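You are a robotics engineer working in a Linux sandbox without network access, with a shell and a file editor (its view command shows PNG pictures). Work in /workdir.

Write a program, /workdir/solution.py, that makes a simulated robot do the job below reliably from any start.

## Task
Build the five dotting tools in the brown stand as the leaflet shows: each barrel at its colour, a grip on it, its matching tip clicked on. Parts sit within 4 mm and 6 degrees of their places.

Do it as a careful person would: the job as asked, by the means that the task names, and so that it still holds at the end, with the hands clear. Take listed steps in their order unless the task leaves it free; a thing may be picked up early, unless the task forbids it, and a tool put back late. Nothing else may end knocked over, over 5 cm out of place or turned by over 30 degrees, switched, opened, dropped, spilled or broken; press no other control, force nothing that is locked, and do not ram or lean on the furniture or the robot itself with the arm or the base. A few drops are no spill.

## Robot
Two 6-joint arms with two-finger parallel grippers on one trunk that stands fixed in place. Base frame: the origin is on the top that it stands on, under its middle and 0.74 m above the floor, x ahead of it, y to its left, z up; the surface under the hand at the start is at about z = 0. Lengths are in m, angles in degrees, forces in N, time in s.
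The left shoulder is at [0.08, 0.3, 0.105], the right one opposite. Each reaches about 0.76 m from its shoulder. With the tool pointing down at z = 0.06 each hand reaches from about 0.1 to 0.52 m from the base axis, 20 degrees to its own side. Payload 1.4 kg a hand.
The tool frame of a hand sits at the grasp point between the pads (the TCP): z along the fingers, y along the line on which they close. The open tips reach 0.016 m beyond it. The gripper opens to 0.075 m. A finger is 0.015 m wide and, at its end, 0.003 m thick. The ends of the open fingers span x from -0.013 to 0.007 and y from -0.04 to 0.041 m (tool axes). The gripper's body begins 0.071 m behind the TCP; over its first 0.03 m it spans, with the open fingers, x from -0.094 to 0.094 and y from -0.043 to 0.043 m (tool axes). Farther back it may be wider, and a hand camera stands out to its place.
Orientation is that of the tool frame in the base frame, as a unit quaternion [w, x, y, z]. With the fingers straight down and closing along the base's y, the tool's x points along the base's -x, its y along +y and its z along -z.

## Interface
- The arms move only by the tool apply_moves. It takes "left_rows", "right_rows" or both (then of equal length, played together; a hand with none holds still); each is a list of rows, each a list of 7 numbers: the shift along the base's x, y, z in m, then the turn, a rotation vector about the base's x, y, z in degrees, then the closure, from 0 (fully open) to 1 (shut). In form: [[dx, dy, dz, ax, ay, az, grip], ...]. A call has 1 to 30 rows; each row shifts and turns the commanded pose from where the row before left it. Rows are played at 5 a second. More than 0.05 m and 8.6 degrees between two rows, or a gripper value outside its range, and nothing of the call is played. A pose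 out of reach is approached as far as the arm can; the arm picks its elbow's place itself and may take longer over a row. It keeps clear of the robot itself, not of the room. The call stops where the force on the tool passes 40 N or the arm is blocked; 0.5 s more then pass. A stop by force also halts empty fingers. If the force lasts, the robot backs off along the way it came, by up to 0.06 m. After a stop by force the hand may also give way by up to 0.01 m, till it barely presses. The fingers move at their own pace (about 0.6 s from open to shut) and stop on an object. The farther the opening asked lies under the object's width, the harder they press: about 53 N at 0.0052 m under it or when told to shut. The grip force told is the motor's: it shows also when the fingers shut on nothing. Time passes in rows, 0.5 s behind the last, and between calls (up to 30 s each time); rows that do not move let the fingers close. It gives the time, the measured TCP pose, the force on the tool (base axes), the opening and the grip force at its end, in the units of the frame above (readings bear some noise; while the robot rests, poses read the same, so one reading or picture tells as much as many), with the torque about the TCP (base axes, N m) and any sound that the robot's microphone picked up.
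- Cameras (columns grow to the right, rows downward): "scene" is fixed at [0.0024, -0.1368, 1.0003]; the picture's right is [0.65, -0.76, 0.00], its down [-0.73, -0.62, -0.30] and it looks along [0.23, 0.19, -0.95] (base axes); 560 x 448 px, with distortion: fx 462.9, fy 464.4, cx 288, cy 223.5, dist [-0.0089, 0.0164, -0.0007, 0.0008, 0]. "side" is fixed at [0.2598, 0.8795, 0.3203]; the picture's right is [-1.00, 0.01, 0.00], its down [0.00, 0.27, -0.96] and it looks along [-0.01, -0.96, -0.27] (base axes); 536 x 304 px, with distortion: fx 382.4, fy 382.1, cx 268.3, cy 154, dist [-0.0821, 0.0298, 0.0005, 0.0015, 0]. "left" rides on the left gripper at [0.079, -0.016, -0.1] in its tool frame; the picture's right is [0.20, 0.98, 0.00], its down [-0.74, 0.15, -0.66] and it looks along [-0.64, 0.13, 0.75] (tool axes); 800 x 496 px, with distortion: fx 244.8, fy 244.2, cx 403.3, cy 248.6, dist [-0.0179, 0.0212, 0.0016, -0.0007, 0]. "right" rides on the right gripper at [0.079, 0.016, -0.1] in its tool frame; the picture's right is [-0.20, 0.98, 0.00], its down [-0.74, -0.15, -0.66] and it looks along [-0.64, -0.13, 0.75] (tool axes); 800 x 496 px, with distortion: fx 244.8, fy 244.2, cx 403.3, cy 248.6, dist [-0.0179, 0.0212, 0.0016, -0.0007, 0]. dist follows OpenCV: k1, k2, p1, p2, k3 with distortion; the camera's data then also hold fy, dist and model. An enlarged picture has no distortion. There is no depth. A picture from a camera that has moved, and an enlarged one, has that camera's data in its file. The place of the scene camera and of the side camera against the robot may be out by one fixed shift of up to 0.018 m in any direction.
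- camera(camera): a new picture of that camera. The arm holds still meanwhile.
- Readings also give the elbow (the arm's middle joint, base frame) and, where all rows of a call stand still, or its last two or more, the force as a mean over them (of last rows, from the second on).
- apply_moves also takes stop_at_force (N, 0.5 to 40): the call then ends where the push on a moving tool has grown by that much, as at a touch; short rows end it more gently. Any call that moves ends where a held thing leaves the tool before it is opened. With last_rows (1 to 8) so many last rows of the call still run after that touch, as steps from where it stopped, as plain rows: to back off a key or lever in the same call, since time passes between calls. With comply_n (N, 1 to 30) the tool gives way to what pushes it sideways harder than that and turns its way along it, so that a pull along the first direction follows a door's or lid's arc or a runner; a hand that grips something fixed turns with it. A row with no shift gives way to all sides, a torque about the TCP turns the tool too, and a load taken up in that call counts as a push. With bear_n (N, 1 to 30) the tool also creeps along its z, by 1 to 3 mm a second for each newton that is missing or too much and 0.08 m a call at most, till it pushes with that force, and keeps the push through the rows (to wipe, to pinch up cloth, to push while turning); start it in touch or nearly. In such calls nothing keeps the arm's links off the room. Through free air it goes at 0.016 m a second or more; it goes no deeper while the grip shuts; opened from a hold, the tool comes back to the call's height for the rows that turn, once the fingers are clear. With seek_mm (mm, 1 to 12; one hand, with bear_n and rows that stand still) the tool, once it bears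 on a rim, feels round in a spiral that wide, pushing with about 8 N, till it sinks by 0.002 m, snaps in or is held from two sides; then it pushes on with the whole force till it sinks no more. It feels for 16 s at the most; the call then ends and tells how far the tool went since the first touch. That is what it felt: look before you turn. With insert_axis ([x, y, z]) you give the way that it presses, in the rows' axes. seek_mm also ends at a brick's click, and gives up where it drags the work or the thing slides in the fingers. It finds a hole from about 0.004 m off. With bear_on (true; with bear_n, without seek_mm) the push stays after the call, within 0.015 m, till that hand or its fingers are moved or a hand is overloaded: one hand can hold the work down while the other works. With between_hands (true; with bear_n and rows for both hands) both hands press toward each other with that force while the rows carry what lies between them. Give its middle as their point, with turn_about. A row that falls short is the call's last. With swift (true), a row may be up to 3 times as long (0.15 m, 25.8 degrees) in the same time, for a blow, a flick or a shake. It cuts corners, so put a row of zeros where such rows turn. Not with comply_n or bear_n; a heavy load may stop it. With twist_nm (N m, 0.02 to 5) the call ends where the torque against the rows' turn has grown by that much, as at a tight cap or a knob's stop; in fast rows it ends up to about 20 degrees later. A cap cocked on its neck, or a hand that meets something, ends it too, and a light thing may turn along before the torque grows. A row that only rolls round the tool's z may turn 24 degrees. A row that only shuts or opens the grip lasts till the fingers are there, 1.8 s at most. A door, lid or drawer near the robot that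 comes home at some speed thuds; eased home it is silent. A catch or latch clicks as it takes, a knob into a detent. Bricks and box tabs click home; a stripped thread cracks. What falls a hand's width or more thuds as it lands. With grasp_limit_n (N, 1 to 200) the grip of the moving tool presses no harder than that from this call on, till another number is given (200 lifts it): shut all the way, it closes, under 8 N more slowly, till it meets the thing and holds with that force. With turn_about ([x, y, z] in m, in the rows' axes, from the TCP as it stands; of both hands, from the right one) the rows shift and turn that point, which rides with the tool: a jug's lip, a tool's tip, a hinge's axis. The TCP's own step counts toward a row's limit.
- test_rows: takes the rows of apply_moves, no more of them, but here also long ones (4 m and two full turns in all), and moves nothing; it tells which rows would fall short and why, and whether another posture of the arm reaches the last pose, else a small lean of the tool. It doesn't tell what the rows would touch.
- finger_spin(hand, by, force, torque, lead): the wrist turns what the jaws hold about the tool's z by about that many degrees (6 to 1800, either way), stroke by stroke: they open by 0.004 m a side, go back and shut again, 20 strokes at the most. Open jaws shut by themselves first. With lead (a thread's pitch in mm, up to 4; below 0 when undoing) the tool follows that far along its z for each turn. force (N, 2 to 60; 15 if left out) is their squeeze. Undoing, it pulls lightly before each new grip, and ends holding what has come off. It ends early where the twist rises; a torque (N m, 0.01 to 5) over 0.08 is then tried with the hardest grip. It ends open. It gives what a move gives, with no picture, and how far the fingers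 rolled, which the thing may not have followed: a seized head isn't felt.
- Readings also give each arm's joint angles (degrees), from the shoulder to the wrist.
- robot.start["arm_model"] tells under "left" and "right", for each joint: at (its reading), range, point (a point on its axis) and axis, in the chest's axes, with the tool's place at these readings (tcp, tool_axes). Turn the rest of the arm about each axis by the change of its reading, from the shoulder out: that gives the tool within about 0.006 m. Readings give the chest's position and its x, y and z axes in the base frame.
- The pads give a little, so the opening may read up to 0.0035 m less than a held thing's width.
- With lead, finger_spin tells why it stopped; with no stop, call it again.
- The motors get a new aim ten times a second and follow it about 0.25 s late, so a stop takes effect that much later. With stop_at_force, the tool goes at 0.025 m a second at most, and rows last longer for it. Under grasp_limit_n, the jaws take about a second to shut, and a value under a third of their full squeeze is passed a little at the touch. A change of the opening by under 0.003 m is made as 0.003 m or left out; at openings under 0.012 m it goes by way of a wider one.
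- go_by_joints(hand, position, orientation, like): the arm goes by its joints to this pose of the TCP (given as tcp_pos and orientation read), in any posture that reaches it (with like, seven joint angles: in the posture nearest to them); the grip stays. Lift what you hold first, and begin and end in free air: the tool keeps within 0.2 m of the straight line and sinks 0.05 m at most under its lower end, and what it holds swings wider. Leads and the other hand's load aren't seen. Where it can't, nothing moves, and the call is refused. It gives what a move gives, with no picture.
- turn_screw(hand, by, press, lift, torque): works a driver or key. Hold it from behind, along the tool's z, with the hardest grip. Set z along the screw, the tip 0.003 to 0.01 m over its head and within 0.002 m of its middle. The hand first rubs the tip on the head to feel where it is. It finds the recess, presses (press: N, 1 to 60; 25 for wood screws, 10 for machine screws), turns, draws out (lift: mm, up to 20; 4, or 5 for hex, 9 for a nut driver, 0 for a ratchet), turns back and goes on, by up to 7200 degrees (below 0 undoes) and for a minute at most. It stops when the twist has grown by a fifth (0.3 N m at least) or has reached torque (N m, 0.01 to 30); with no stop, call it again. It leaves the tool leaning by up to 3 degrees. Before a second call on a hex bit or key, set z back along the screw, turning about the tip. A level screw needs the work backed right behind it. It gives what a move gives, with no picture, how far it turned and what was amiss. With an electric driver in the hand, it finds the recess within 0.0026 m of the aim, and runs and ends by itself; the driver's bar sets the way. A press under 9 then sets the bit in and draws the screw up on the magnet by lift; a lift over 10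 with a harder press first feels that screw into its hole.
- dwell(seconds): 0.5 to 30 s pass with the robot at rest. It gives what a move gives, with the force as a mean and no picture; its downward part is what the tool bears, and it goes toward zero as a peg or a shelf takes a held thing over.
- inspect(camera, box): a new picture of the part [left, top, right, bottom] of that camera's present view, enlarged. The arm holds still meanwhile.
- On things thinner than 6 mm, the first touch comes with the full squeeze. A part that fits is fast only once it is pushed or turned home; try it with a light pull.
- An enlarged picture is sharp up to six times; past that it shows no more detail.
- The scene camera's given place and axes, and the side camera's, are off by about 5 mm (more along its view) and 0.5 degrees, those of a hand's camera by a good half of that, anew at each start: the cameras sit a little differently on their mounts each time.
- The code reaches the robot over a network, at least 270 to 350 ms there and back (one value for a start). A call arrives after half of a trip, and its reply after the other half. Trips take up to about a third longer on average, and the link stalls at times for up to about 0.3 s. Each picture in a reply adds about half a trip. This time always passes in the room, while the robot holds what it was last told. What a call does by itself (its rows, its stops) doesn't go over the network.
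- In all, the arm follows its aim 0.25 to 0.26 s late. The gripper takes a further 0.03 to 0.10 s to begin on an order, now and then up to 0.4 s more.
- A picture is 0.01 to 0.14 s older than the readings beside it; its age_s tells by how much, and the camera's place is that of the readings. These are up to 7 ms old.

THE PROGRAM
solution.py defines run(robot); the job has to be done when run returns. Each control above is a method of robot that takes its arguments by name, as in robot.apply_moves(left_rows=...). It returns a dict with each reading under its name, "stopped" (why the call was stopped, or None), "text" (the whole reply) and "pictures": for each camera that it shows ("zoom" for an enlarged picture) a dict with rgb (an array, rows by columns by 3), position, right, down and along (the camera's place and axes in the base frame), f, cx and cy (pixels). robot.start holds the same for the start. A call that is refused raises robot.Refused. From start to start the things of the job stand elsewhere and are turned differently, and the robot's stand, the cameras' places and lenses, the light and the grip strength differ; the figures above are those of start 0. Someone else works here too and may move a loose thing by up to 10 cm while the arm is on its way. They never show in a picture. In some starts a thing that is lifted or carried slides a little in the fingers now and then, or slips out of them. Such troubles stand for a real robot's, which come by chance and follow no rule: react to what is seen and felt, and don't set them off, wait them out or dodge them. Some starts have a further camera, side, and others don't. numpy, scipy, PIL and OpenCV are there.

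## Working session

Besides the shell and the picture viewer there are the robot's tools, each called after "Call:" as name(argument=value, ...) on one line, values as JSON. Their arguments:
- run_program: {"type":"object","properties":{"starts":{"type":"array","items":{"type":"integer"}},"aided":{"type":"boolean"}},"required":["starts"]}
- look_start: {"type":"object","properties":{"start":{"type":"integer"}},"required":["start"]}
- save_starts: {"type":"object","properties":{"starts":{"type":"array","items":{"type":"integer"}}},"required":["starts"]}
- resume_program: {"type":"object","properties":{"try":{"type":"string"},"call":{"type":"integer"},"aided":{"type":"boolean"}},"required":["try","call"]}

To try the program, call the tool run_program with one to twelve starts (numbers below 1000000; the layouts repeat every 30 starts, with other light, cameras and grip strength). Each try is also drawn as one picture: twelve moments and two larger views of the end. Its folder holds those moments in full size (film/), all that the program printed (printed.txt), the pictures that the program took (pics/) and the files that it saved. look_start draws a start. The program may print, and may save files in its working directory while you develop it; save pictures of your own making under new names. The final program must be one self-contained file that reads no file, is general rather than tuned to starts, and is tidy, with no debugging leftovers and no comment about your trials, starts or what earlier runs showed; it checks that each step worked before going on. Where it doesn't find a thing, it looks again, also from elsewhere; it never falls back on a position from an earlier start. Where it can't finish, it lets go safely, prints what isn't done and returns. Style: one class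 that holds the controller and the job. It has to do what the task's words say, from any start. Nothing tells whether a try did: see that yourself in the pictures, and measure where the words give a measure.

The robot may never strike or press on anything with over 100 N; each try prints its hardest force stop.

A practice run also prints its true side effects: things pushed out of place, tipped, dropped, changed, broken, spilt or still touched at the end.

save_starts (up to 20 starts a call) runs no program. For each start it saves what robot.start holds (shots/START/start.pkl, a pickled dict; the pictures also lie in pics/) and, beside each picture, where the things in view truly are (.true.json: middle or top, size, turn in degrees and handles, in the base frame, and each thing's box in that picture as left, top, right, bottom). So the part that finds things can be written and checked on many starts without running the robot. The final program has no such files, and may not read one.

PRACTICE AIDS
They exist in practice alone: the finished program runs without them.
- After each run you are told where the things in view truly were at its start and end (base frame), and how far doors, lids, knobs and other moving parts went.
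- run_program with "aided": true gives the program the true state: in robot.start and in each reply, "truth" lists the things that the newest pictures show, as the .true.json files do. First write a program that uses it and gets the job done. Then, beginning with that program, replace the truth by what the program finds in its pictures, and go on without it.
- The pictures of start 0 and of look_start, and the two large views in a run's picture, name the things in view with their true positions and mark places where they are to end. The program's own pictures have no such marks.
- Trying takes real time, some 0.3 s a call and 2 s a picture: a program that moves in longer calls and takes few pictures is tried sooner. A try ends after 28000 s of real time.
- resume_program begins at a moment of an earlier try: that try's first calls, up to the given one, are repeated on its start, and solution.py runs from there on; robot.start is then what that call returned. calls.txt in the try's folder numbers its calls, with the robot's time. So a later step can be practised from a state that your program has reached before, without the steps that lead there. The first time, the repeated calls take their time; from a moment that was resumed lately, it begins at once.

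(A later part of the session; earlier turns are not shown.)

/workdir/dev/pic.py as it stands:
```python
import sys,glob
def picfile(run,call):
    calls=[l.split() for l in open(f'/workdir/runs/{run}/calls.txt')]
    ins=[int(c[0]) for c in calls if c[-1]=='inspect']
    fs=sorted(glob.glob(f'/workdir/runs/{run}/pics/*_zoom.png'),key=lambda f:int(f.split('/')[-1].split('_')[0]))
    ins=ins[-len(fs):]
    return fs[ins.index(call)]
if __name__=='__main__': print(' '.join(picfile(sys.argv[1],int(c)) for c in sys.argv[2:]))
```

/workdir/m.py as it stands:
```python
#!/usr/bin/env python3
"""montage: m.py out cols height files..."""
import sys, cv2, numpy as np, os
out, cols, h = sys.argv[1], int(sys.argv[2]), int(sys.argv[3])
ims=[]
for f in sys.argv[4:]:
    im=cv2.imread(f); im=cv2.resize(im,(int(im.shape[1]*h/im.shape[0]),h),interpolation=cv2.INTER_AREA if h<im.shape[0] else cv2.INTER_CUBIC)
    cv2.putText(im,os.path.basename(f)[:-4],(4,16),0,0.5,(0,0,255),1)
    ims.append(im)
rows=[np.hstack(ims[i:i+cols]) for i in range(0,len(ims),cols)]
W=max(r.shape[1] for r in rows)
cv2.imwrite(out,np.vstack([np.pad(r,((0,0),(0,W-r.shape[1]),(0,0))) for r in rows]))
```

Call:
run_program(starts=[16,17,18,20,21,23], aided=true)

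```text
start 16: the program ran to its end; ended at 2534 s after 1421 calls; force stops 0; side effects: none; picture: runs/026_start16/film.png
truly, at the start (base frame, m): red tool barrel middle [0.319, 0.273, 0.024], turned 90.0 degrees; white ribbed grip middle [0.348, -0.171, 0.024], turned -90.0 degrees; yellow tool barrel middle [0.319, 0.357, 0.024], turned 90.0 degrees; white ribbed grip middle [0.348, -0.213, 0.024], turned -90.0 degrees; green tool barrel middle [0.319, 0.189, 0.024], turned 90.0 degrees; white ribbed grip middle [0.348, -0.255, 0.024], turned -90.0 degrees; blue tool barrel middle [0.319, 0.315, 0.024], turned 90.0 degrees; white ribbed grip middle [0.384, -0.307, 0.024], turned -162.0 degrees; purple tool barrel middle [0.319, 0.231, 0.024], turned 90.0 degrees; white ribbed grip middle [0.348, -0.339, 0.024], turned -90.0 degrees; red ball tip middle [0.246, -0.29, 0.014], turned -156.0 degrees; yellow ball tip middle [0.296, -0.171, 0.014], turned 96.0 degrees; green ball tip middle [0.208, -0.338, 0.014], turned 84.0 degrees; blue ball tip middle [0.25, -0.213, 0.014], turned 73.0 degrees; purple ball tip middle [0.226, -0.251, 0.015], turned -70.0 degrees; tool work board middle [0.348, 0.009, 0.012], turned -90.0 degrees
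truly, at the end (base frame, m): red tool barrel middle [0.314, 0.106, 0.075], turned -45.0 degrees; white ribbed grip middle [0.317, -0.078, 0.108], turned -96.0 degrees; yellow tool barrel middle [0.315, 0.06, 0.075], turned 90.0 degrees; white ribbed grip middle [0.314, 0.106, 0.108], turned -46.0 degrees; green tool barrel middle [0.316, 0.014, 0.075], turned 44.0 degrees; white ribbed grip middle [0.316, 0.014, 0.108], turned 147.0 degrees; blue tool barrel middle [0.316, -0.032, 0.075], turned -95.0 degrees; white ribbed grip middle [0.317, -0.032, 0.108], turned -168.0 degrees; purple tool barrel middle [0.317, -0.078, 0.075], turned 170.0 degrees; white ribbed grip middle [0.315, 0.06, 0.108], turned -42.0 degrees; red ball tip middle [0.314, 0.106, 0.142], turned -126.0 degrees; yellow ball tip middle [0.315, 0.06, 0.142], turned -127.0 degrees; green ball tip middle [0.316, 0.014, 0.142], turned 29.0 degrees; blue ball tip middle [0.316, -0.032, 0.143], turned 98.0 degrees; purple ball tip middle [0.317, -0.078, 0.143], turned 58.0 degrees; brown tool stand middle [0.31, 0.014, 0.029], turned -89.0 degrees

start 17: the program ran to its end; ended at 3528 s after 1750 calls; force stops 0; side effects: none; picture: runs/026_start17/film.png
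truly, at the start (base frame, m): red tool barrel middle [0.269, 0.323, 0.024], turned 90.0 degrees; white ribbed grip middle [0.276, -0.095, 0.024], turned 51.0 degrees; yellow tool barrel middle [0.269, 0.407, 0.024], turned 90.0 degrees; white ribbed grip middle [0.321, -0.176, 0.024], turned 118.0 degrees; green tool barrel middle [0.269, 0.239, 0.024], turned 90.0 degrees; white ribbed grip middle [0.368, -0.225, 0.024], turned -22.0 degrees; blue tool barrel middle [0.269, 0.365, 0.024], turned 90.0 degrees; white ribbed grip middle [0.298, -0.247, 0.024], turned -90.0 degrees; purple tool barrel middle [0.269, 0.281, 0.024], turned 90.0 degrees; white ribbed grip middle [0.366, -0.3, 0.024], turned -146.0 degrees; red ball tip middle [0.192, -0.25, 0.014], turned 116.0 degrees; yellow ball tip middle [0.233, -0.121, 0.028], turned -90.0 degrees; green ball tip middle [0.23, -0.321, 0.014], turned 163.0 degrees; blue ball tip middle [0.191, -0.148, 0.014], turned 48.0 degrees; purple ball tip middle [0.198, -0.218, 0.015], turned 140.0 degrees; tool work board middle [0.298, 0.059, 0.012], turned -90.0 degrees
truly, at the end (base frame, m): red tool barrel middle [0.264, 0.149, 0.075], turned 49.0 degrees; white ribbed grip middle [0.264, 0.103, 0.108], turned 82.0 degrees; yellow tool barrel middle [0.264, 0.103, 0.075], turned -37.0 degrees; white ribbed grip middle [0.264, 0.057, 0.108], turned 147.0 degrees; green tool barrel middle [0.264, 0.057, 0.075], turned 39.0 degrees; white ribbed grip middle [0.265, 0.149, 0.108], turned 28.0 degrees; blue tool barrel middle [0.263, 0.011, 0.075], turned -163.0 degrees; white ribbed grip middle [0.264, 0.011, 0.108], turned -82.0 degrees; purple tool barrel middle [0.263, -0.034, 0.075], turned 59.0 degrees; white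 ribbed grip middle [0.263, -0.034, 0.108], turned -173.0 degrees; red ball tip middle [0.264, 0.15, 0.142], turned -144.0 degrees; yellow ball tip middle [0.264, 0.103, 0.142], turned 162.0 degrees; green ball tip middle [0.264, 0.057, 0.142], turned -147.0 degrees; blue ball tip middle [0.263, 0.011, 0.143], turned -174.0 degrees; purple ball tip middle [0.263, -0.034, 0.143], turned 26.0 degrees; brown tool stand middle [0.258, 0.057, 0.029], turned -90.0 degrees

start 18: the program ran to its end; ended at 4710 s after 1836 calls; force stops 0; side effects: set stand tipped; picture: runs/026_start18/film.png
truly, at the start (base frame, m): red tool barrel middle [0.269, 0.273, 0.024], turned 90.0 degrees; white ribbed grip middle [0.352, -0.179, 0.024], turned -152.0 degrees; yellow tool barrel middle [0.269, 0.357, 0.024], turned 90.0 degrees; white ribbed grip middle [0.298, -0.213, 0.024], turned -90.0 degrees; green tool barrel middle [0.269, 0.189, 0.024], turned 90.0 degrees; white ribbed grip middle [0.347, -0.26, 0.024], turned -120.0 degrees; blue tool barrel middle [0.269, 0.315, 0.024], turned 90.0 degrees; white ribbed grip middle [0.326, -0.319, 0.024], turned 158.0 degrees; purple tool barrel middle [0.269, 0.231, 0.024], turned 90.0 degrees; white ribbed grip middle [0.356, -0.355, 0.024], turned 100.0 degrees; red ball tip middle [0.176, -0.275, 0.014], turned 136.0 degrees; yellow ball tip middle [0.195, -0.143, 0.014], turned 150.0 degrees; green ball tip middle [0.242, -0.358, 0.014], turned 76.0 degrees; blue ball tip middle [0.179, -0.233, 0.014], turned -149.0 degrees; purple ball tip middle [0.233, -0.255, 0.029], turned -90.0 degrees; tool work board middle [0.298, 0.009, 0.012], turned -90.0 degrees
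truly, at the end (base frame, m): red tool barrel middle [0.348, 0.072, 0.041], turned 35.0 degrees; white ribbed grip middle [0.367, 0.045, 0.04], turned 43.0 degrees; yellow tool barrel middle [0.312, 0.044, 0.041], turned -147.0 degrees; white ribbed grip middle [0.263, -0.046, 0.039], turned -145.0 degrees; green tool barrel middle [0.423, 0.16, 0.015], turned -115.0 degrees; white ribbed grip middle [0.187, -0.057, 0.016], turned -163.0 degrees; blue tool barrel middle [0.235, -0.006, 0.041], turned 34.0 degrees; white ribbed grip middle [0.331, 0.017, 0.04], turned 34.0 degrees; purple tool barrel middle [0.201, -0.039, 0.041], turned 30.0 degrees; white ribbed grip middle [0.223, -0.07, 0.038], turned 35.0 degrees; red ball tip middle [0.386, 0.017, 0.039], turned 35.0 degrees; yellow ball tip middle [0.281, -0.048, 0.016], turned 81.0 degrees; green ball tip middle [0.243, -0.358, 0.014], turned 37.0 degrees; blue ball tip middle [0.463, 0.047, 0.005], turned -159.0 degrees; purple ball tip middle [0.322, 0.22, 0.015], turned -103.0 degrees; brown tool stand middle [0.245, 0.059, 0.049], turned -145.0 degrees
Not done: the purple tool's barrel is not in its place.
Not done: the blue tool's barrel is not in its place.
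Not done: the green tool's barrel is not in its place.
Not done: the green tool's grip is not in its place.
Not done: the blue tool's grip is not in its place.
Not done: the purple tool's grip is not in its place.
Not done: the red tool's tip is not in its place.
Not done: the yellow tool's tip is not in its place.
Not done: the green tool's tip is not in its place.
Not done: the blue tool's tip is not in its place.
Not done: the purple tool's tip is not in its place.

start 20: the program ran to its end; ended at 4993 s after 2490 calls; force stops 0; side effects: none; picture: runs/026_start20/film.png
truly, at the start (base frame, m): red tool barrel middle [0.319, 0.373, 0.024], turned 90.0 degrees; white ribbed grip middle [0.341, -0.049, 0.024], turned -59.0 degrees; yellow tool barrel middle [0.319, 0.457, 0.024], turned 90.0 degrees; white ribbed grip middle [0.348, -0.113, 0.024], turned -90.0 degrees; green tool barrel middle [0.319, 0.289, 0.024], turned 90.0 degrees; white ribbed grip middle [0.38, -0.18, 0.024], turned -140.0 degrees; blue tool barrel middle [0.319, 0.415, 0.024], turned 90.0 degrees; white ribbed grip middle [0.348, -0.197, 0.024], turned -90.0 degrees; purple tool barrel middle [0.319, 0.331, 0.024], turned 90.0 degrees; white ribbed grip middle [0.389, -0.258, 0.024], turned -164.0 degrees; red ball tip middle [0.283, -0.197, 0.028], turned -90.0 degrees; yellow ball tip middle [0.206, -0.08, 0.014], turned 110.0 degrees; green ball tip middle [0.23, -0.245, 0.014], turned -82.0 degrees; blue ball tip middle [0.238, -0.127, 0.014], turned -133.0 degrees; purple ball tip middle [0.232, -0.178, 0.015], turned -116.0 degrees; tool work board middle [0.348, 0.109, 0.012], turned -90.0 degrees
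truly, at the end (base frame, m): red tool barrel middle [0.314, 0.202, 0.075], turned 60.0 degrees; white ribbed grip middle [0.323, 0.017, 0.108], turned -144.0 degrees; yellow tool barrel middle [0.316, 0.155, 0.075], turned -92.0 degrees; white ribbed grip middle [0.318, 0.11, 0.108], turned -59.0 degrees; green tool barrel middle [0.319, 0.11, 0.075], turned -76.0 degrees; white ribbed grip middle [0.348, 0.091, 0.056], turned 178.0 degrees; blue tool barrel middle [0.321, 0.063, 0.075], turned -29.0 degrees; white ribbed grip middle [0.316, 0.155, 0.108], turned -37.0 degrees; purple tool barrel middle [0.323, 0.017, 0.075], turned 139.0 degrees; white ribbed grip middle [0.32, 0.063, 0.108], turned -2.0 degrees; red ball tip middle [0.314, 0.202, 0.142], turned 31.0 degrees; yellow ball tip middle [0.702, 0.485, 0.007], turned 172.0 degrees; green ball tip middle [0.318, 0.11, 0.142], turned 178.0 degrees; blue ball tip middle [0.321, 0.063, 0.143], turned 136.0 degrees; purple ball tip middle [0.323, 0.017, 0.143], turned -60.0 degrees; brown tool stand middle [0.313, 0.109, 0.029], turned -87.0 degrees
Not done: the yellow tool's tip is not in its place.

start 21: the program ran to its end; ended at 3016 s after 1573 calls; force stops 0; side effects: none; picture: runs/026_start21/film.png
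truly, at the start (base frame, m): red tool barrel middle [0.319, 0.373, 0.024], turned 90.0 degrees; white ribbed grip middle [0.362, -0.059, 0.024], turned -81.0 degrees; yellow tool barrel middle [0.319, 0.457, 0.024], turned 90.0 degrees; white ribbed grip middle [0.348, -0.113, 0.024], turned -90.0 degrees; green tool barrel middle [0.319, 0.289, 0.024], turned 90.0 degrees; white ribbed grip middle [0.361, -0.144, 0.024], turned -128.0 degrees; blue tool barrel middle [0.319, 0.415, 0.024], turned 90.0 degrees; white ribbed grip middle [0.364, -0.185, 0.024], turned -96.0 degrees; purple tool barrel middle [0.319, 0.331, 0.024], turned 90.0 degrees; white ribbed grip middle [0.39, -0.274, 0.024], turned 79.0 degrees; red ball tip middle [0.283, -0.197, 0.028], turned -90.0 degrees; yellow ball tip middle [0.212, -0.039, 0.014], turned -43.0 degrees; green ball tip middle [0.224, -0.217, 0.014], turned -36.0 degrees; blue ball tip middle [0.136, -0.142, 0.005], turned -82.0 degrees; purple ball tip middle [0.283, -0.155, 0.029], turned -90.0 degrees; tool work board middle [0.348, 0.109, 0.012], turned -90.0 degrees
truly, at the end (base frame, m): red tool barrel middle [0.313, 0.206, 0.075], turned -130.0 degrees; white ribbed grip middle [0.327, 0.252, 0.016], turned -72.0 degrees; yellow tool barrel middle [0.312, 0.159, 0.075], turned 50.0 degrees; white ribbed grip middle [0.312, 0.16, 0.108], turned -74.0 degrees; green tool barrel middle [0.312, 0.113, 0.075], turned 91.0 degrees; white ribbed grip middle [0.312, 0.114, 0.108], turned -101.0 degrees; blue tool barrel middle [0.311, 0.067, 0.075], turned -25.0 degrees; white ribbed grip middle [0.313, 0.206, 0.108], turned -63.0 degrees; purple tool barrel middle [0.311, 0.022, 0.075], turned 80.0 degrees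; white ribbed grip middle [0.311, 0.067, 0.108], turned -3.0 degrees; red ball tip middle [0.313, 0.206, 0.142], turned 123.0 degrees; yellow ball tip middle [0.312, 0.159, 0.142], turned -81.0 degrees; green ball tip middle [0.312, 0.113, 0.142], turned 91.0 degrees; blue ball tip middle [0.511, 0.009, 0.005], turned -178.0 degrees; purple ball tip middle [0.31, 0.022, 0.143], turned -126.0 degrees; brown tool stand middle [0.306, 0.114, 0.029], turned -91.0 degrees
Not done: the blue tool's tip is not in its place.

start 23: the program ran to its end; ended at 5278 s after 2494 calls; force stops 0; side effects: none; picture: runs/026_start23/film.png
truly, at the start (base frame, m): red tool barrel middle [0.269, 0.373, 0.024], turned 90.0 degrees; white ribbed grip middle [0.346, -0.057, 0.024], turned 59.0 degrees; yellow tool barrel middle [0.269, 0.457, 0.024], turned 90.0 degrees; white ribbed grip middle [0.298, -0.113, 0.024], turned -90.0 degrees; green tool barrel middle [0.269, 0.289, 0.024], turned 90.0 degrees; white ribbed grip middle [0.298, -0.155, 0.024], turned -90.0 degrees; blue tool barrel middle [0.269, 0.415, 0.024], turned 90.0 degrees; white ribbed grip middle [0.298, -0.197, 0.024], turned -90.0 degrees; purple tool barrel middle [0.269, 0.331, 0.024], turned 90.0 degrees; white ribbed grip middle [0.291, -0.29, 0.024], turned -16.0 degrees; red ball tip middle [0.154, -0.184, 0.014], turned 138.0 degrees; yellow ball tip middle [0.194, -0.05, 0.014], turned -163.0 degrees; green ball tip middle [0.178, -0.252, 0.014], turned 41.0 degrees; blue ball tip middle [0.233, -0.113, 0.029], turned -90.0 degrees; purple ball tip middle [0.172, -0.13, 0.015], turned 160.0 degrees; tool work board middle [0.298, 0.109, 0.012], turned -90.0 degrees
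truly, at the end (base frame, m): red tool barrel middle [0.329, 0.178, 0.075], turned 164.0 degrees; white ribbed grip middle [0.39, 0.12, 0.016], turned -80.0 degrees; yellow tool barrel middle [0.337, 0.133, 0.075], turned 78.0 degrees; white ribbed grip middle [0.329, 0.178, 0.108], turned -48.0 degrees; green tool barrel middle [0.345, 0.087, 0.075], turned 124.0 degrees; white ribbed grip middle [0.361, -0.004, 0.108], turned 119.0 degrees; blue tool barrel middle [0.353, 0.042, 0.075], turned -139.0 degrees; white ribbed grip middle [0.345, 0.087, 0.108], turned 1.0 degrees; purple tool barrel middle [0.361, -0.003, 0.075], turned 171.0 degrees; white ribbed grip middle [0.353, 0.042, 0.108], turned -169.0 degrees; red ball tip middle [0.329, 0.178, 0.142], turned 116.0 degrees; yellow ball tip middle [0.337, 0.133, 0.143], turned 51.0 degrees; green ball tip middle [0.346, 0.087, 0.142], turned 161.0 degrees; blue ball tip middle [0.353, 0.042, 0.143], turned -88.0 degrees; purple ball tip middle [0.35, -0.01, 0.069], turned -151.0 degrees; tool work board middle [0.298, 0.109, 0.012], turned -90.0 degrees
Not done: the purple tool's tip is not in its place.
```

```bash
cd /workdir; for s in 16 17 18 20 21 23; do echo "== $s: drops $(grep -c '^DROP' runs/026_start$s/notes.txt) tight $(grep -c 'TIGHT' runs/026_start$s/notes.txt) staged $(grep -c STAGED runs/026_start$s/notes.txt)"; grep "SETBACK" runs/026_start$s/notes.txt | grep -v "slipped out" | sed 's/SETBACK //' | awk '{n=$1; $1=""; if ($0==last) printf ",%s", n; else printf "\n%s: %s", $0, n; last=$0}'; echo; grep "DOUBTED\|END\|Traceback" runs/026_start$s/notes.txt | tr '\n' ';' | cut -c1-600; echo; done
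```

```text
== 16: drops 30 tight 2 staged 17

 no hand can get at a barrel for the yellow tool: 209
 no hand can get at a grip for the purple tool: 645,652
 the grip and its seat on the purple tool were not made out: 707
END cpu 350.484906365 heights pub:0.3 blb:-0.1 grb:-0.0 yeb:-0.0 reb:-0.1 reg:-0.0 yeg:-0.1 grg:-0.5 blg:-0.3 pug:0.1 ret:-0.7 yet:-1.5 grt:-1.0 blt:-1.2 put:-0.6;

== 17: drops 30 tight 4 staged 11

 no tip for the red tool was found: 735,777,818,860
 the tip is not seen on the yellow tool: 1078
 the tip is not seen on the blue tool: 1301
 no tip for the blue tool was found: 1348,1388,1430
 no hand can get at a tip for the blue tool: 1512
 the fingers did not get hold of the blue tip: 1525
 the tip and its seat on the purple tool were not made out: 1548,1553
 no hand can get at a tip for the blue tool: 1670
END cpu 545.452810889 heights pub:-0.1 blb:-0.0 grb:-0.0 yeb:-0.1 reb:-0.5 reg:-0.0 yeg:0.1 grg:-0.2 blg:-0.2 pug:-0.3 ret:-1.1 yet:-1.7 grt:-1.0 put:-0.2 blt:-0.8;

== 18: drops 23 tight 2 staged 44

 no hand can get at a barrel for the purple tool: 65,73,81,89,97,105,113,121
 no hand can get at a barrel for the green tool: 229,237,245,253,261,269,277,285
 no hand can get at a barrel for the yellow tool: 308
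 the left arm came too near the robot itself: 360
 the grip is not seen on the blue tool: 558
 the red tip is not where it was: 650
 no hand can get at a tip for the red tool: 658,671,678,700,711
 the tip is not seen on the yellow tool: 776
 no hand can get at a tip for the blue tool: 981,986,990,994,998,1002
 no hand can get at a barrel for the green tool: 1036,1044,1052,1060,1068,1076,1087,1094,1106
 no hand can get at a grip for the purple tool: 1142,1149,1153,1155,1157,1162,1166,1171
 no hand can get at a tip for the blue tool: 1236,1244,1254
 the stand was not found: 1280
 no hand can get at a tip for the blue tool: 1283
 the stand was not found: 1309
 no hand can get at a tip for the blue tool: 1311,1326,1330
 no hand can get at a barrel for the green tool: 1343,1351,1362,1374,1388,1397,1405,1413,1427
 no hand can get at a grip for the purple tool: 1435
 no hand can get at a tip for the blue tool: 1476,1481,1485,1513,1523,1531,1541,1552,1557
 the fingers did not get hold of the purple tip: 1647
 the tip and its seat on the purple tool were not made out: 1685
 the stand was not found: 1712
 the tip and its seat on the purple tool were not made out: 1732,1758,1792
 the stand was not found: 1821
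DOUBTED barrel blue;DOUBTED barrel yellow;DOUBTED barrel red;DOUBTED grip red;DOUBTED grip yellow;DOUBTED grip blue;DOUBTED tip yellow;DOUBTED barrel purple;DOUBTED tip red;DOUBTED grip purple;END cpu 834.2635788900001 heights blb:inf yeb:0.1 reb:0.0 reg:-0.1 yeg:-0.1 blg:inf yet:inf pub:inf ret:inf pug:inf;

== 20: drops 29 tight 6 staged 20

 the grip is not seen on the green tool: 550
 the tip is not seen on the red tool: 863,878
 no tip for the yellow tool was found: 1051,1091,1132,1174,1214,1254,1295
 no hand can get at a tip for the green tool: 1368,1374,1378,1382,1386,1390
 no tip for the yellow tool was found: 1710,1751,1793,1834,1873,1914,1954,1994,2036
 no hand can get at a tip for the green tool: 2036
 no tip for the yellow tool was found: 2160,2200,2240,2280,2320,2360,2400,2440,2480
DOUBTED grip red;END cpu 857.13192122 heights pub:0.1 blb:0.2 grb:0.0 yeb:-0.1 reb:0.4 reg:0.7 yeg:-0.1 grg:-0.1 blg:-0.1 pug:-0.2 ret:-1.2 blt:-0.8 put:-0.8 grt:-0.9;

== 21: drops 30 tight 5 staged 21

 no hand can get at a tip for the blue tool: 1339,1343,1345,1347,1349,1351
 the tip is not seen on the purple tool: 1433
 no hand can get at a tip for the purple tool: 1438,1444,1448,1452
 no hand can get at a tip for the blue tool: 1525,1529,1531,1533,1535,1537,1539,1541,1543,1547,1550,1552,1554,1556,1558,1560,1562,1564
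END cpu 505.484643198 heights pub:-0.2 blb:0.0 grb:0.1 yeb:-0.0 reb:0.0 reg:-0.2 yeg:-0.2 grg:0.1 blg:-0.2 pug:-0.3 ret:-1.1 yet:-1.4 grt:-0.8 put:-0.5;

== 23: drops 28 tight 4 staged 5

 the barrel and its seat on the red tool were not made out: 315,348
 the white grip is not where it was: 622
 the grip and its seat on the purple tool were not made out: 720
 no hand can get at a tip for the red tool: 767
 the stand was not found: 967
 no tip for the yellow tool was found: 1010,1050,1090
 the tip is not seen on the green tool: 1210
 the tip is not seen on the purple tool: 1491
 no tip for the purple tool was found: 1539,1579,1621,1662,1705,1745,1785,1828,1869,1911,1951,1989,2029,2069,2109,2148,2191,2232,2272,2314,2356,2398
 the left arm finds no free way: 2402
 no tip for the purple tool was found: 2445,2485
END cpu 908.307503157 heights pub:0.2 blb:0.1 grb:0.6 yeb:-0.0 reb:0.0 reg:-0.2 yeg:1.2 grg:0.3 blg:-0.2 pug:0.0 ret:-1.8 yet:-0.9 grt:-1.3 blt:-1.4;
```

```bash
cd /workdir && show(){ awk -v a="$2" -v b="$3" '{ if (match($0,/^  #[0-9]+/)) n=substr($0,4,RLENGTH-3)+0; else if ($1=="ADVANCE") n=$5; if (n>=a && n<=b) print }' runs/$1/notes.txt | cut -c1-${4:-210}; }; declare -f show > /tmp/show.sh; grep -n "ADVANCE grip red\|ADVANCE grip yellow" runs/026_start20/notes.txt | head; grep -n "ADVANCE grip purple\|ADVANCE tip red" runs/026_start21/notes.txt | head -12;  grep -n "ADVANCE grip yellow\|ADVANCE grip green" runs/026_start23/notes.txt | head -12
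```

```text
452:ADVANCE grip red call 384
465:ADVANCE grip red call 394
483:ADVANCE grip red call 404
501:ADVANCE grip red call 414
507:ADVANCE grip red call 417
520:ADVANCE grip yellow call 429
538:ADVANCE grip yellow call 439
556:ADVANCE grip yellow call 449
574:ADVANCE grip yellow call 459
590:ADVANCE grip yellow call 467
873:ADVANCE grip purple call 679
915:ADVANCE grip purple call 718
926:ADVANCE grip purple call 725
945:ADVANCE grip purple call 740
958:ADVANCE grip purple call 750
969:ADVANCE grip purple call 757
983:ADVANCE grip purple call 767
1002:ADVANCE tip red call 785
1014:ADVANCE tip red call 794
1027:ADVANCE tip red call 803
1042:ADVANCE tip red call 814
1054:ADVANCE tip red call 822
533:ADVANCE grip yellow call 438
546:ADVANCE grip yellow call 448
561:ADVANCE grip yellow call 456
578:ADVANCE grip yellow call 466
585:ADVANCE grip yellow call 470
598:ADVANCE grip green call 482
614:ADVANCE grip green call 491
630:ADVANCE grip green call 500
646:ADVANCE grip green call 509
662:ADVANCE grip green call 518
679:ADVANCE grip green call 528
```

```bash
cd /workdir && sed -n 501,519p runs/026_start20/notes.txt | cut -c1-230; echo; sed -n 969,1001p runs/026_start21/notes.txt | cut -c1-230; echo; sed -n 578,597p runs/026_start23/notes.txt | cut -c1-230
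```

```text
ADVANCE grip red call 414
  #415 t=733.3 r n=13 d=[-27.2 243.5  89.8] w=[-2.3 -1.7 20.2] g=0.73  p [317.2 186.9 173.7] dr [-0.7  0.4 19.9] F [-0.6, -2.6, -0.3] o 0.0199 0.0  {'heard': 'thud'} 
DROP white grip row 12 of 13 at [310.62 196.99 175.17]
  #416 t=734.5 r n=1 d=[0. 0. 0.] w=[0. 0. 0.] g=1.00  p [316.3 187.2 171.5] dr [-0.2  0.2 -0.1] F [1.3, 1.9, 2.0] o 0.0 40.0   
SETBACK 416 the white grip slipped out of the fingers
  #417 t=735.7 r n=1 d=[0. 0. 0.] w=[0. 0. 0.] g=0.84  p [316.6 186.9 173.1] dr [ 0.5 -0.3 -0. ] F [-1.3, -1.8, -1.4] o 0.012 0.0   
ADVANCE grip red call 417
  #418 t=737.1 l n=1 d=[0. 0. 0.] w=[0. 0. 0.] g=0.65  p [333.8 325.5 210.9] dr [0.1 0.  0.1] F [-0.7, -0.8, 0.2] o 0.026 0.1   
  #419 t=742.0 r n=20 d=[  15.7 -516.2   42.8] w=[ -4.1   8.  -60.2] g=0.84  p [ 332.3 -330.   216.5] dr [ -4.8   9.  -60. ] F [1.8, 0.6, 2.2] o 0.012 0.0   
  #420 t=743.9 l n=5 d=[ -38.1 -110.2  -46.5] w=[ -0.2  -0.9 -19.7] g=0.65  p [294.8 215.5 163.5] dr [ -0.5  -0.7 -20.1] F [1.8, -0.7, 0.9] o 0.026 0.0   
  #421 t=745.3 r n=1 d=[0. 0. 0.] w=[0. 0. 0.] g=0.00  p [ 332.2 -329.7  216.5] dr [ 0.4  0.  -0.1] F [-1.7, -0.3, -1.3] o 0.0748 0.1   
  #422 t=749.8 r n=17 d=[  0.3 439.3 -58. ] w=[ 19.2 -37.6  56.4] g=0.00  p [331.4 108.6 158.4] dr [ 21.1 -41.3  53. ] F [1.8, 1.8, 1.0] o 0.0748 0.1   
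    fit69 pics [423, 424] ['grip', 'barrel'] support [[0.14, 0.98], [0.25, 0.95]] [-0.29  0.04  0.02] [-0.1  -0.18  0.04] | [0.47 0.92 0.1 ] [ 0.33  0.56 -0.  ] | [-0.89  1.24 -0.16] [0.06 0.24 0.  ] 0.5s
  >> off [ 1.06 -0.25  0.26] tilt [ 0.32 -0.27] seat [311.8  204.57  92.56] [ 0.28 -0.06] sup [[0.14, 0.98], [0.25, 0.95]] sd [0.49 0.25 0.46]
    fit70 pics [425, 426] ['grip', 'barrel'] support [[0.12, 0.97], [0.13, 0.94]] [ 0.47  0.43 -0.26] [-0.08 -0.17  0.  ] | [ 2.14  2.22 -1.1 ] [-0.48  2.24 -0.02] | [-0.29  1.15 -0.5 ] [ 0.08  0.27 -0.02] 0.6s
  >> off [ 2.1   1.17 -0.59] tilt [1.98 0.55] seat [312.44 204.44  92.22] [ 0.31 -0.09] sup [[0.12, 0.97], [0.13, 0.94]] sd [0.55 0.19 0.5 ]
  #427 t=756.5 r n=12 d=[-15.8  21.8  33.8] w=[11.6  6.7 63.3] g=0.00  p [316.6 132.  192.5] dr [ 5.4  2.2 63.7] F [-4.3, -1.9, -2.0] o 0.0748 0.0   
    fit71 pics [428, 429] ['grip', 'barrel'] support [[0.31, 0.94], [0.85, 1.0]] [ 0.12 -1.45  1.24] [ 0.15 -0.25  0.06] | [-2.03 -1.28  0.11] [0.05 0.01 0.01] | [-0.22  0.87 -0.58] [0.04 0.19 0.01] 0.7s
  >> off [-2.08 -2.08  0.69] tilt [-0.18 -0.01] seat [312.42 204.22  92.13] [ 0.23 -0.04] sup [[0.31, 0.94], [0.85, 1.0]] sd [0.66 0.16 0.55]

ADVANCE grip purple call 757
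TAKE right white grip [362.27 -21.68  15.94] [ 1.   -0.04 -0.03] cost 3.86 grasp pitch 90 direct
  #758 t=1382.1 r n=1 d=[0. 0. 0.] w=[0. 0. 0.] g=0.65  p [402.1 -34.   80.8] dr [-0.1  0.2 -0.3] F [1.6, -0.3, -0.4] o 0.0259 0.0   
  #759 t=1385.0 r n=10 d=[-33.1   9.8   3.5] w=[-14.3 -22.5  57.2] g=0.65  p [369.9 -25.1  85. ] dr [-12.9 -22.2  57.4] F [3.9, 2.7, 0.9] o 0.0259 0.2   
  detect pic 760 whg:0.80 ret:0.96 grt:1.00 put:0.92 yet:1.00 blt:1.00
    truly white ribbed grip [  50. -132.  -33.] tilt 90 yaw -92.0
  #761 t=1388.3 r n=3 d=[ -0.3   1.6 -35.3] w=[-0.2  1.4  0.5] g=0.65 {'stop_at_force': 15} p [367.9 -23.7  50.9] dr [-0.4  1.3  0.6] F [-0.3, 0.5, 1.3] o 0.0259 0.1   
    fit135 pics [762] ['grip'] support [[0.84]] [-0.06 -0.38 -1.96] [ 0.04  0.83 -0.3 ] 0.1s
  #763 t=1390.8 r n=3 d=[  2.   -0.1 -23.3] w=[ 0.2  0.9 -0.4] g=0.65 {'stop_at_force': 12} p [370.9 -22.8  27. ] dr [-0.1  0.9 -0.1] F [-0.6, -0.6, 0.7] o 0.0259 0.0   
  #764 t=1391.9 r n=1 d=[-1.  -1.   0.6] w=[ 0.3  0.  -0.3] g=0.65 {'stop_at_force': 12} p [371.1 -23.3  26.9] dr [ 0.8 -0.  -0.5] F [3.1, 3.0, 2.1] o 0.0259 0.0   
  #765 t=1393.2 r n=1 d=[0. 0. 0.] w=[0. 0. 0.] g=1.00  p [370.7 -24.   26.9] dr [0. 0. 0.] F [2.5, 2.4, 1.6] o 0.0129 53.5   
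  #766 t=1394.9 r n=4 d=[-0.6 -0.5 55. ] w=[-0.  0. -0.] g=1.00  p [368.6 -24.8  80.2] dr [0. 0. 0.] F [0.3, 0.3, -0.7] o 0.0129 53.7   
    fit136 pics [767] ['grip'] support [[0.77]] [ 1.3   0.26 -1.8 ] [-0.13 -2.95 -0.45] 0.1s
  in hand: pitch 87.1 depth 4.9 (5.0) height 19.5 (20.0)
ADVANCE grip purple call 767
  #768 t=1400.0 r n=17 d=[-61.1  34.1  85.3] w=[ 29.7 -94.2  24.9] g=1.00  p [310.3   9.8 166.4] dr [ 36.3 -86.1  39.2] F [1.1, 2.3, -0.3] o 0.0129 53.8   
  #769 t=1401.5 l n=1 d=[0. 0. 0.] w=[0. 0. 0.] g=0.00  p [219.9  45.4 171.8] dr [ 0.2  0.1 -0.2] F [0.0, 1.2, -0.7] o 0.075 0.1   
  #770 t=1408.1 l n=26 d=[112.6  60.4 -14. ] w=[-103.9  -11.5  139.9] g=0.00  p [331.8 106.1 157.7] dr [-106.9   17.3  136.1] F [0.7, -1.4, 1.5] o 0.075 0.0   
    fit137 pics [771, 772] ['grip', 'barrel'] support [[0.82, 0.86], [0.83, 0.91]] [-1.84 -0.1  -0.3 ] [-0.14  0.06 -0.11] | [-0.02 -0.8  -1.42] [-0.23 -0.12 -0.01] | [-2.1  -0.21  0.63] [-0.08  0.61  0.  ] 0.4s
  >> off [ 3.39 -0.12 54.83] tilt [-0.58  0.04] seat [308.96  17.04  93.26] [0.66 0.09] sup [[0.82, 0.86], [0.83, 0.91]] sd [0.26 0.21 0.15]
  #773 t=1410.8 r n=2 d=[ -3.3   0.3 -14.8] w=[ 0.   0.6 -0. ] g=1.00  p [306.5  10.5 151.5] dr [ 0.   0.5 -0.1] F [-0.1, -1.3, 0.8] o 0.0129 53.7   
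    fit138 pics [774, 775] ['grip', 'barrel'] support [[0.79, 0.84], [0.74, 0.89]] [-0.33  0.01 -0.27] [-0.08  0.05 -0.02] | [-0.65 -0.03 -0.4 ] [-0.15  0.4   0.  ] | [-1.76 -0.21  0.41] [-0.16  0.63  0.  ] 0.3s
  >> off [-0.47  0.42 40.06] tilt [ 0.23 -0.04] seat [308.41  17.09  93.04] [0.67 0.17] sup [[0.79, 0.84], [0.74, 0.89]] sd [0.25 0.21 0.15]
  #776 t=1413.8 r n=3 d=[ 0.   0.  -7.1] w=[-0. -0. -0.] g=1.00  p [306.   10.6 144.3] dr [-0.1  0.   0.1] F [1.1, -0.4, 1.4] o 0.0129 53.9   
    fit139 pics [777, 778] ['grip', 'barrel'] support [[0.67, 0.82], [0.73, 0.88]] [0.1  0.31 0.2 ] [0.09 0.1  0.02] | [ 0.47 -0.05  0.24] [-0.15 -0.03  0.  ] | [-0.96 -0.1   0.16] [-0.24  0.41  0.  ] 0.3s
  >> off [-0.32  0.06 33.37] tilt [0.45 0.14] seat [308.4   17.41  92.79] [0.46 0.25] sup [[0.67, 0.82], [0.73, 0.88]] sd [0.35 0.3  0.22]
  #779 t=1416.8 r n=3 d=[  0.1   0.1 -14.1] w=[-0. -0. -0.] g=1.00 {'stop_at_force': 10} p [305.6  10.4 130.3] dr [0. 0. 0.] F [-0.3, -0.4, 1.4] o 0.0129 53.7   
  #780 t=1418.3 r n=3 d=[  0.1   0.1 -14.1] w=[-0. -0. -0.] g=1.00 {'stop_at_force': 10} p [304.6   9.7 116.7] dr [ 0.1 -0.  -0.1] F [0.6, -0.8, 0.2] o 0.0129 53.5   
  #781 t=1419.5 r n=2 d=[ 0.  0. -6.] w=[-0. -0. -0.] g=1.00 {'stop_at_force': 10} p [304.7  10.2 111.1] dr [ 0.1 -0.1  0.1] F [0.3, -0.9, 1.6] o 0.0129 54.1   
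  #782 t=1420.8 r n=1 d=[0. 0. 0.] w=[0. 0. 0.] g=0.65  p [304.9  10.4 110.6] dr [0. 0. 0.] F [0.0, -0.2, 1.2] o 0.0259 0.1   
  #783 t=1422.5 r n=4 d=[-0.2 -0.2 55.3] w=[ 0. -0. -0.] g=0.65  p [305.7   9.1 165.5] dr [0. 0. 0.] F [0.3, 0.0, -2.1] o 0.0259 0.1   
    fit140 pics [784, 785] ['grip', 'barrel'] support [[0.89, 0.94], [0.84, 1.0]] [1.03 0.12 0.78] [ 0.18 -0.06  0.08] | [ 1.26 -0.22  0.06] [ 0.06  0.36 -0.  ] | [ 0.84 -0.18  0.95] [-0.04  0.52  0.  ] 0.3s
  >> off [-0.23 -0.11 -0.26] tilt [-0.15 -0.11] seat [310.18  17.45  93.58] [0.57 0.05] sup [[0.89, 0.94], [0.84, 1.0]] sd [0.25 0.21 0.05]

ADVANCE grip yellow call 466
  #467 t=808.5 l n=26 d=[132.3 283.9  32. ] w=[-57.7  -2.3 177.9] g=0.00  p [333.3 329.3 224.4] dr [  64.6   -5.7 -160.9] F [1.5, -0.6, 0.5] o 0.0745 0.1   
  #468 t=811.9 r n=12 d=[-79.2 202.9  86.8] w=[-0.4 -3.1 28.6] g=0.73  p [263.8 145.4 175.2] dr [ 1.  -0.4 28.5] F [-1.7, -4.2, -3.6] o 0.0198 0.1  {'heard': 'thud'} 
DROP white grip row 11 of 12 at [263.35 150.69 173.14]
  #469 t=813.1 r n=1 d=[0. 0. 0.] w=[0. 0. 0.] g=1.00  p [263.6 145.3 174.5] dr [-0.4  0.  -0. ] F [1.2, 2.9, 1.3] o 0.0 39.4   
SETBACK 469 the white grip slipped out of the fingers
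  #470 t=814.3 r n=1 d=[0. 0. 0.] w=[0. 0. 0.] g=0.84  p [263.6 145.3 174.3] dr [-0.1 -0.  -0.1] F [-0.5, 0.6, -0.3] o 0.0119 0.0   
ADVANCE grip yellow call 470
  #471 t=815.8 l n=1 d=[0. 0. 0.] w=[0. 0. 0.] g=0.65  p [333.1 329.3 224.5] dr [-0.3 -0.1  0. ] F [0.3, 0.4, -1.1] o 0.0259 0.2   
  #472 t=820.3 r n=18 d=[  69.  -474.9   45.1] w=[ -0.3   0.2 -68.6] g=0.84  p [ 332.7 -332.5  220.1] dr [ -0.1   0.  -68.3] F [2.2, 0.4, 2.7] o 0.0119 0.1   
  #473 t=822.8 l n=8 d=[ -83.6 -164.2  -49.6] w=[ -0.4  -0.7 -39.9] g=0.65  p [248.4 167.2 176.1] dr [ -0.4  -0.6 -39.6] F [1.9, 0.0, 1.2] o 0.0259 0.0   
  #474 t=824.2 r n=1 d=[0. 0. 0.] w=[0. 0. 0.] g=0.00  p [ 332.3 -332.3  219.8] dr [-0.   0.1  0.1] F [-0.3, 0.7, -0.8] o 0.0749 0.1   
  #475 t=829.0 r n=18 d=[-136.9  434.7  -68.3] w=[ 22.4 -27.8  78.1] g=0.00  p [196.3 102.2 150.5] dr [ 26.3 -31.8  74.9] F [-0.3, 0.2, 0.7] o 0.0749 0.2   
    fit89 pics [476, 477] ['grip', 'barrel'] support [[0.38, 1.0], [0.53, 0.87]] [-1.48 -4.14  0.45] [-0.09 -0.15 -0.05] | [-4.23  0.01  0.58] [ 0.3  -0.06  0.01] | [-1.35  0.8  -0.12] [0.04 0.29 0.01] 0.5s
  >> off [-3.25 -0.8   0.69] tilt [-0.35 -0.27] seat [263.59 155.39  92.51] [ 0.34 -0.03] sup [[0.38, 1.0], [0.53, 0.87]] sd [0.38 0.26 0.4 ]
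    fit90 pics [478, 479] ['grip', 'barrel'] support [[0.3, 0.98], [0.55, 0.94]] [ 0.1  -2.51  0.46] [-0.18 -0.19 -0.1 ] | [-3.71 -0.4   0.82] [ 0.02 -0.12  0.01] | [-0.69  0.41 -0.48] [0.01 0.22 0.01] 0.5s
  >> off [-3.29 -0.87  1.28] tilt [-0.34 -0.02] seat [264.15 155.04  92.16] [0.26 0.01] sup [[0.3, 0.98], [0.55, 0.94]] sd [0.5  0.34 0.46]
  #480 t=833.8 r n=4 d=[ 40.7 -18.1  32.3] w=[ 5.2 -0.2 15.2] g=0.00  p [235.3  84.9 186.5] dr [ 5.  -0.3 14.9] F [-0.6, 0.3, -1.6] o 0.0749 0.0   
    fit91 pics [481, 482] ['grip', 'barrel'] support [[0.2, 1.0], [0.64, 0.97]] [ 1.2   1.68 -0.59] [-0.15 -0.28 -0.1 ] | [0.93 0.32 0.77] [ 1.37  0.77 -0.01] | [-1.    0.63 -0.39] [ 0.1   0.36 -0.  ] 0.5s
  >> off [ 1.46 -0.15  1.17] tilt [ 0.43 -1.26] seat [264.03 155.14  92.25] [ 0.41 -0.09] sup [[0.2, 1.0], [0.64, 0.97]] sd [0.52 0.36 0.59]
```

```bash
cd /workdir && . /tmp/show.sh; show 026_start21 1352 1525 170 | grep -v "^  #\|fit[0-9]" | cut -c1-170 | head -90
```

```text
ADVANCE tip purple call 1353
TAKE right purple tip [ 285.1  -155.7    21.14] [0. 0. 1.] cost 1.03 grasp pitch 52 direct
  detect pic 1356 blt:0.99 put:0.87
    truly blue ball tip [ 197. -100.  -43.] tilt 101 yaw -178.0
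  in hand: pitch 53.3 depth 7.8 (5.0) height 12.6 (12.0)
ADVANCE tip purple call 1362
DROP purple tip row 5 of 9 at [275.51 -24.84 164.46]
SETBACK 1365 the purple tip slipped out of the fingers
  detect pic 1371 blt:0.99
    truly purple ball tip [   5. -148.  -34.] tilt 100 yaw -170.0
ADVANCE tip purple call 1371
  detect pic 1372 blt:0.99
    truly purple ball tip [   5. -148.  -34.] tilt 100 yaw -170.0
  detect pic 1374 put:0.98 blt:0.99
    truly purple ball tip [   5. -148.  -34.] tilt 100 yaw -170.0
TAKE right purple tip [320.13 -42.93  15.37] [-0.3   0.93 -0.21] cost 1.55 grasp pitch 118 STAGED
  detect pic 1377 put:0.97 blt:0.99
    truly purple ball tip [   5. -148.  -34.] tilt 100 yaw -170.0
  in hand: pitch 119.0 depth 4.3 (5.0) height 7.2 (8.0)
ADVANCE tip purple call 1389
TAKE right purple tip [ 325.14 -100.44   16.36] [ 0.85 -0.49 -0.21] cost 0.85 grasp pitch 87 direct
  detect pic 1392 put:0.84 blt:0.99
  in hand: pitch 86.7 depth 4.7 (5.0) height 10.9 (10.5)
ADVANCE tip purple call 1399
DROP purple tip row 3 of 20 at [367.94 -70.76  81.09]
SETBACK 1401 the purple tip slipped out of the fingers
  detect pic 1406 put:1.00 blt:0.99
    truly purple ball tip [  45. -196.  -34.] tilt 100 yaw 61.0
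ADVANCE tip purple call 1406
TAKE right purple tip [352.28 -80.68  15.35] [ 0.72 -0.66 -0.22] cost 1.02 grasp pitch 82 direct
  detect pic 1409 put:1.00 blt:0.99
    truly purple ball tip [  45. -196.  -34.] tilt 100 yaw 61.0
  in hand: pitch 81.8 depth 5.1 (4.0) height 10.4 (10.5)
ADVANCE tip purple call 1416
DROP purple tip row 19 of 21 at [306.02  11.   163.5 ]
SETBACK 1418 the purple tip slipped out of the fingers
ADVANCE tip purple call 1419
  >> off [-0.55 -0.69  0.05] tilt [-3.11 -4.92] seat [311.05  17.23 123.16] [-0.22 -0.51] sup [[0.05, 0.91], [0.11, 1.0]] sd [1.08 0.95 1.19]
  >> off [  0.29   0.25 -16.47] tilt [-1.38  0.03] seat [311.47  17.8  123.07] [0.59 0.14] sup [[0.48, 1.0], [0.78, 0.87]] sd [0.88 0.84 0.74]
  >> off [-0.19 -0.41 -0.1 ] tilt [-0.8   0.69] seat [312.05  16.68 123.13] [-0.08 -0.07] sup [[0.1, 0.9], [0.11, 0.73]] sd [1.01 0.87 1.07]
  >> off [  0.25   0.06 -16.9 ] tilt [-0.27 -0.18] seat [311.63  17.57 122.97] [0.38 0.27] sup [[0.54, 0.98], [0.72, 0.91]] sd [0.85 0.81 0.73]
SETBACK 1433 the tip is not seen on the purple tool
  detect pic 1438 put:0.93 blt:0.99
    truly purple ball tip [-17. -54.   6.] tilt 100 yaw 38.0
ADVANCE tip purple call 1438
SETBACK 1438 no hand can get at a tip for the purple tool
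  detect pic 1444 put:0.97 blt:0.99
    truly purple ball tip [-17. -54.   6.] tilt 100 yaw 38.0
ADVANCE tip purple call 1444
SETBACK 1444 no hand can get at a tip for the purple tool
  detect pic 1448 put:0.98 blt:0.99
    truly purple ball tip [-17. -54.   6.] tilt 100 yaw 38.0
ADVANCE tip purple call 1448
SETBACK 1448 no hand can get at a tip for the purple tool
  detect pic 1452 put:0.76 blt:0.99
    truly purple ball tip [-17. -54.   6.] tilt 100 yaw 38.0
ADVANCE tip purple call 1452
SETBACK 1452 no hand can get at a tip for the purple tool
  detect pic 1456 blt:0.99
    truly purple ball tip [-17. -54.   6.] tilt 100 yaw 38.0
ADVANCE tip purple call 1456
  detect pic 1458 put:0.97 blt:0.99
    truly purple ball tip [-17. -54.   6.] tilt 100 yaw 38.0
TAKE left purple tip [302.42  51.05  55.38] [-0.65  0.73 -0.2 ] cost 5.55 grasp pitch 90 STAGED TIGHT -0.5 32
  detect pic 1461 put:0.93 blt:0.99
    truly purple ball tip [-17. -54.   6.] tilt 100 yaw 38.0
  in hand: pitch 87.9 depth 4.4 (3.0) height 2.5 (4.0)
ADVANCE tip purple call 1472
TAKE left purple tip [364.12 279.84  15.69] [ 0.49  0.84 -0.22] cost 1.09 grasp pitch 87 direct
  detect pic 1475 put:0.82 blt:0.99
  in hand: pitch 87.7 depth 4.3 (5.0) height 10.4 (10.5)
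ADVANCE tip purple call 1481
  >> off [-2.87 -6.76 25.11] tilt [-1.07 -0.6 ] seat [312.9   21.94 123.69] [0.23 0.43] sup [[0.7, 0.78], [0.74, 1.0]] sd [0.5  0.33 0.33]
  >> off [ 0.93  0.97 10.24] tilt [-1.07 -0.02] seat [313.86  22.23 123.84] [0.4 0.4] sup [[0.73, 0.81], [0.86, 0.7]] sd [0.46 0.3  0.32]
  >> off [0.03 0.12 8.72] tilt [-0.79 -0.35] seat [313.71  21.71 124.35] [0.86 0.73] sup [[0.71, 0.87], [0.85, 1.0]] sd [0.47 0.31 0.33]
  >> off [-0.02 -0.34  5.52] tilt [-1.38  1.69] seat [314.45  19.27 123.09] [ 1.29 -0.8 ] sup [[0.71, 0.84], [0.77, 0.77]] sd [0.53 0.35 0.37]
  >> off [-0.02  0.07  7.24] tilt [-0.73  2.62] seat [312.71  21.43 123.13] [ 0.02 -0.01] sup [[1.0, 1.0], [0.86, 1.0]] sd [0.33 0.21 0.09]
ADVANCE tip purple call 1500
  >> off [0.08 0.05 5.65] tilt [-0.98  2.4 ] seat [314.26  22.99 122.96] [0.12 0.21] sup [[0.9, 1.0], [1.0, 0.96]] sd [0.39 0.35 0.45]
  >> off [0.27 0.68 5.45] tilt [-0.93  2.38] seat [313.87  22.6  123.13] [0.28 0.35] sup [[0.83, 1.0], [0.89, 0.71]] sd [0.43 0.32 0.59]
  >> off [ 0.11  0.05 -0.49] tilt [-0.54 -0.01] seat [313.91  22.82 123.08] [0.14 0.2 ] sup [[0.9, 1.0], [1.0, 0.88]] sd [0.38 0.34 0.46]
ADVANCE tip blue call 1525
SETBACK 1525 no hand can get at a tip for the blue tool
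```

```bash
cd /workdir && . /tmp/show.sh; grep -n "TAKE.*grip" runs/026_start21/notes.txt | tail -8 | cut -c1-170; python3 m.py v/a.png 3 300 $(python3 dev/pic.py 026_start21 784 785 1426 1427 1438 1444)
```

```text
787:TAKE right white grip [ 323.9  -102.34   15.06] [1.   0.   0.01] cost 3.22 grasp pitch 90 direct
814:TAKE right white grip [413.6   24.41  15.58] [ 1.    0.08 -0.  ] cost 1.33 grasp pitch 75 STAGED
823:TAKE right white grip [413.94  23.61  16.62] [ 0.99  0.07 -0.07] cost 1.43 grasp pitch 60 STAGED
841:TAKE right white grip [ 322.81 -100.44   15.86] [-1.  0.  0.] cost 3.12 grasp pitch 90 direct
904:TAKE left white grip [409.6  189.73  15.93] [ 0.54  0.84 -0.03] cost 3.34 grasp pitch 90 direct
927:TAKE right white grip [355.31 -13.55  15.55] [ 0.35  0.94 -0.  ] cost 3.03 grasp pitch 108 STAGED TIGHT 0.48 32
946:TAKE right white grip [323.9  -98.96  15.79] [-1. -0. -0.] cost 3.03 grasp pitch 90 direct
970:TAKE right white grip [362.27 -21.68  15.94] [ 1.   -0.04 -0.03] cost 3.86 grasp pitch 90 direct
```

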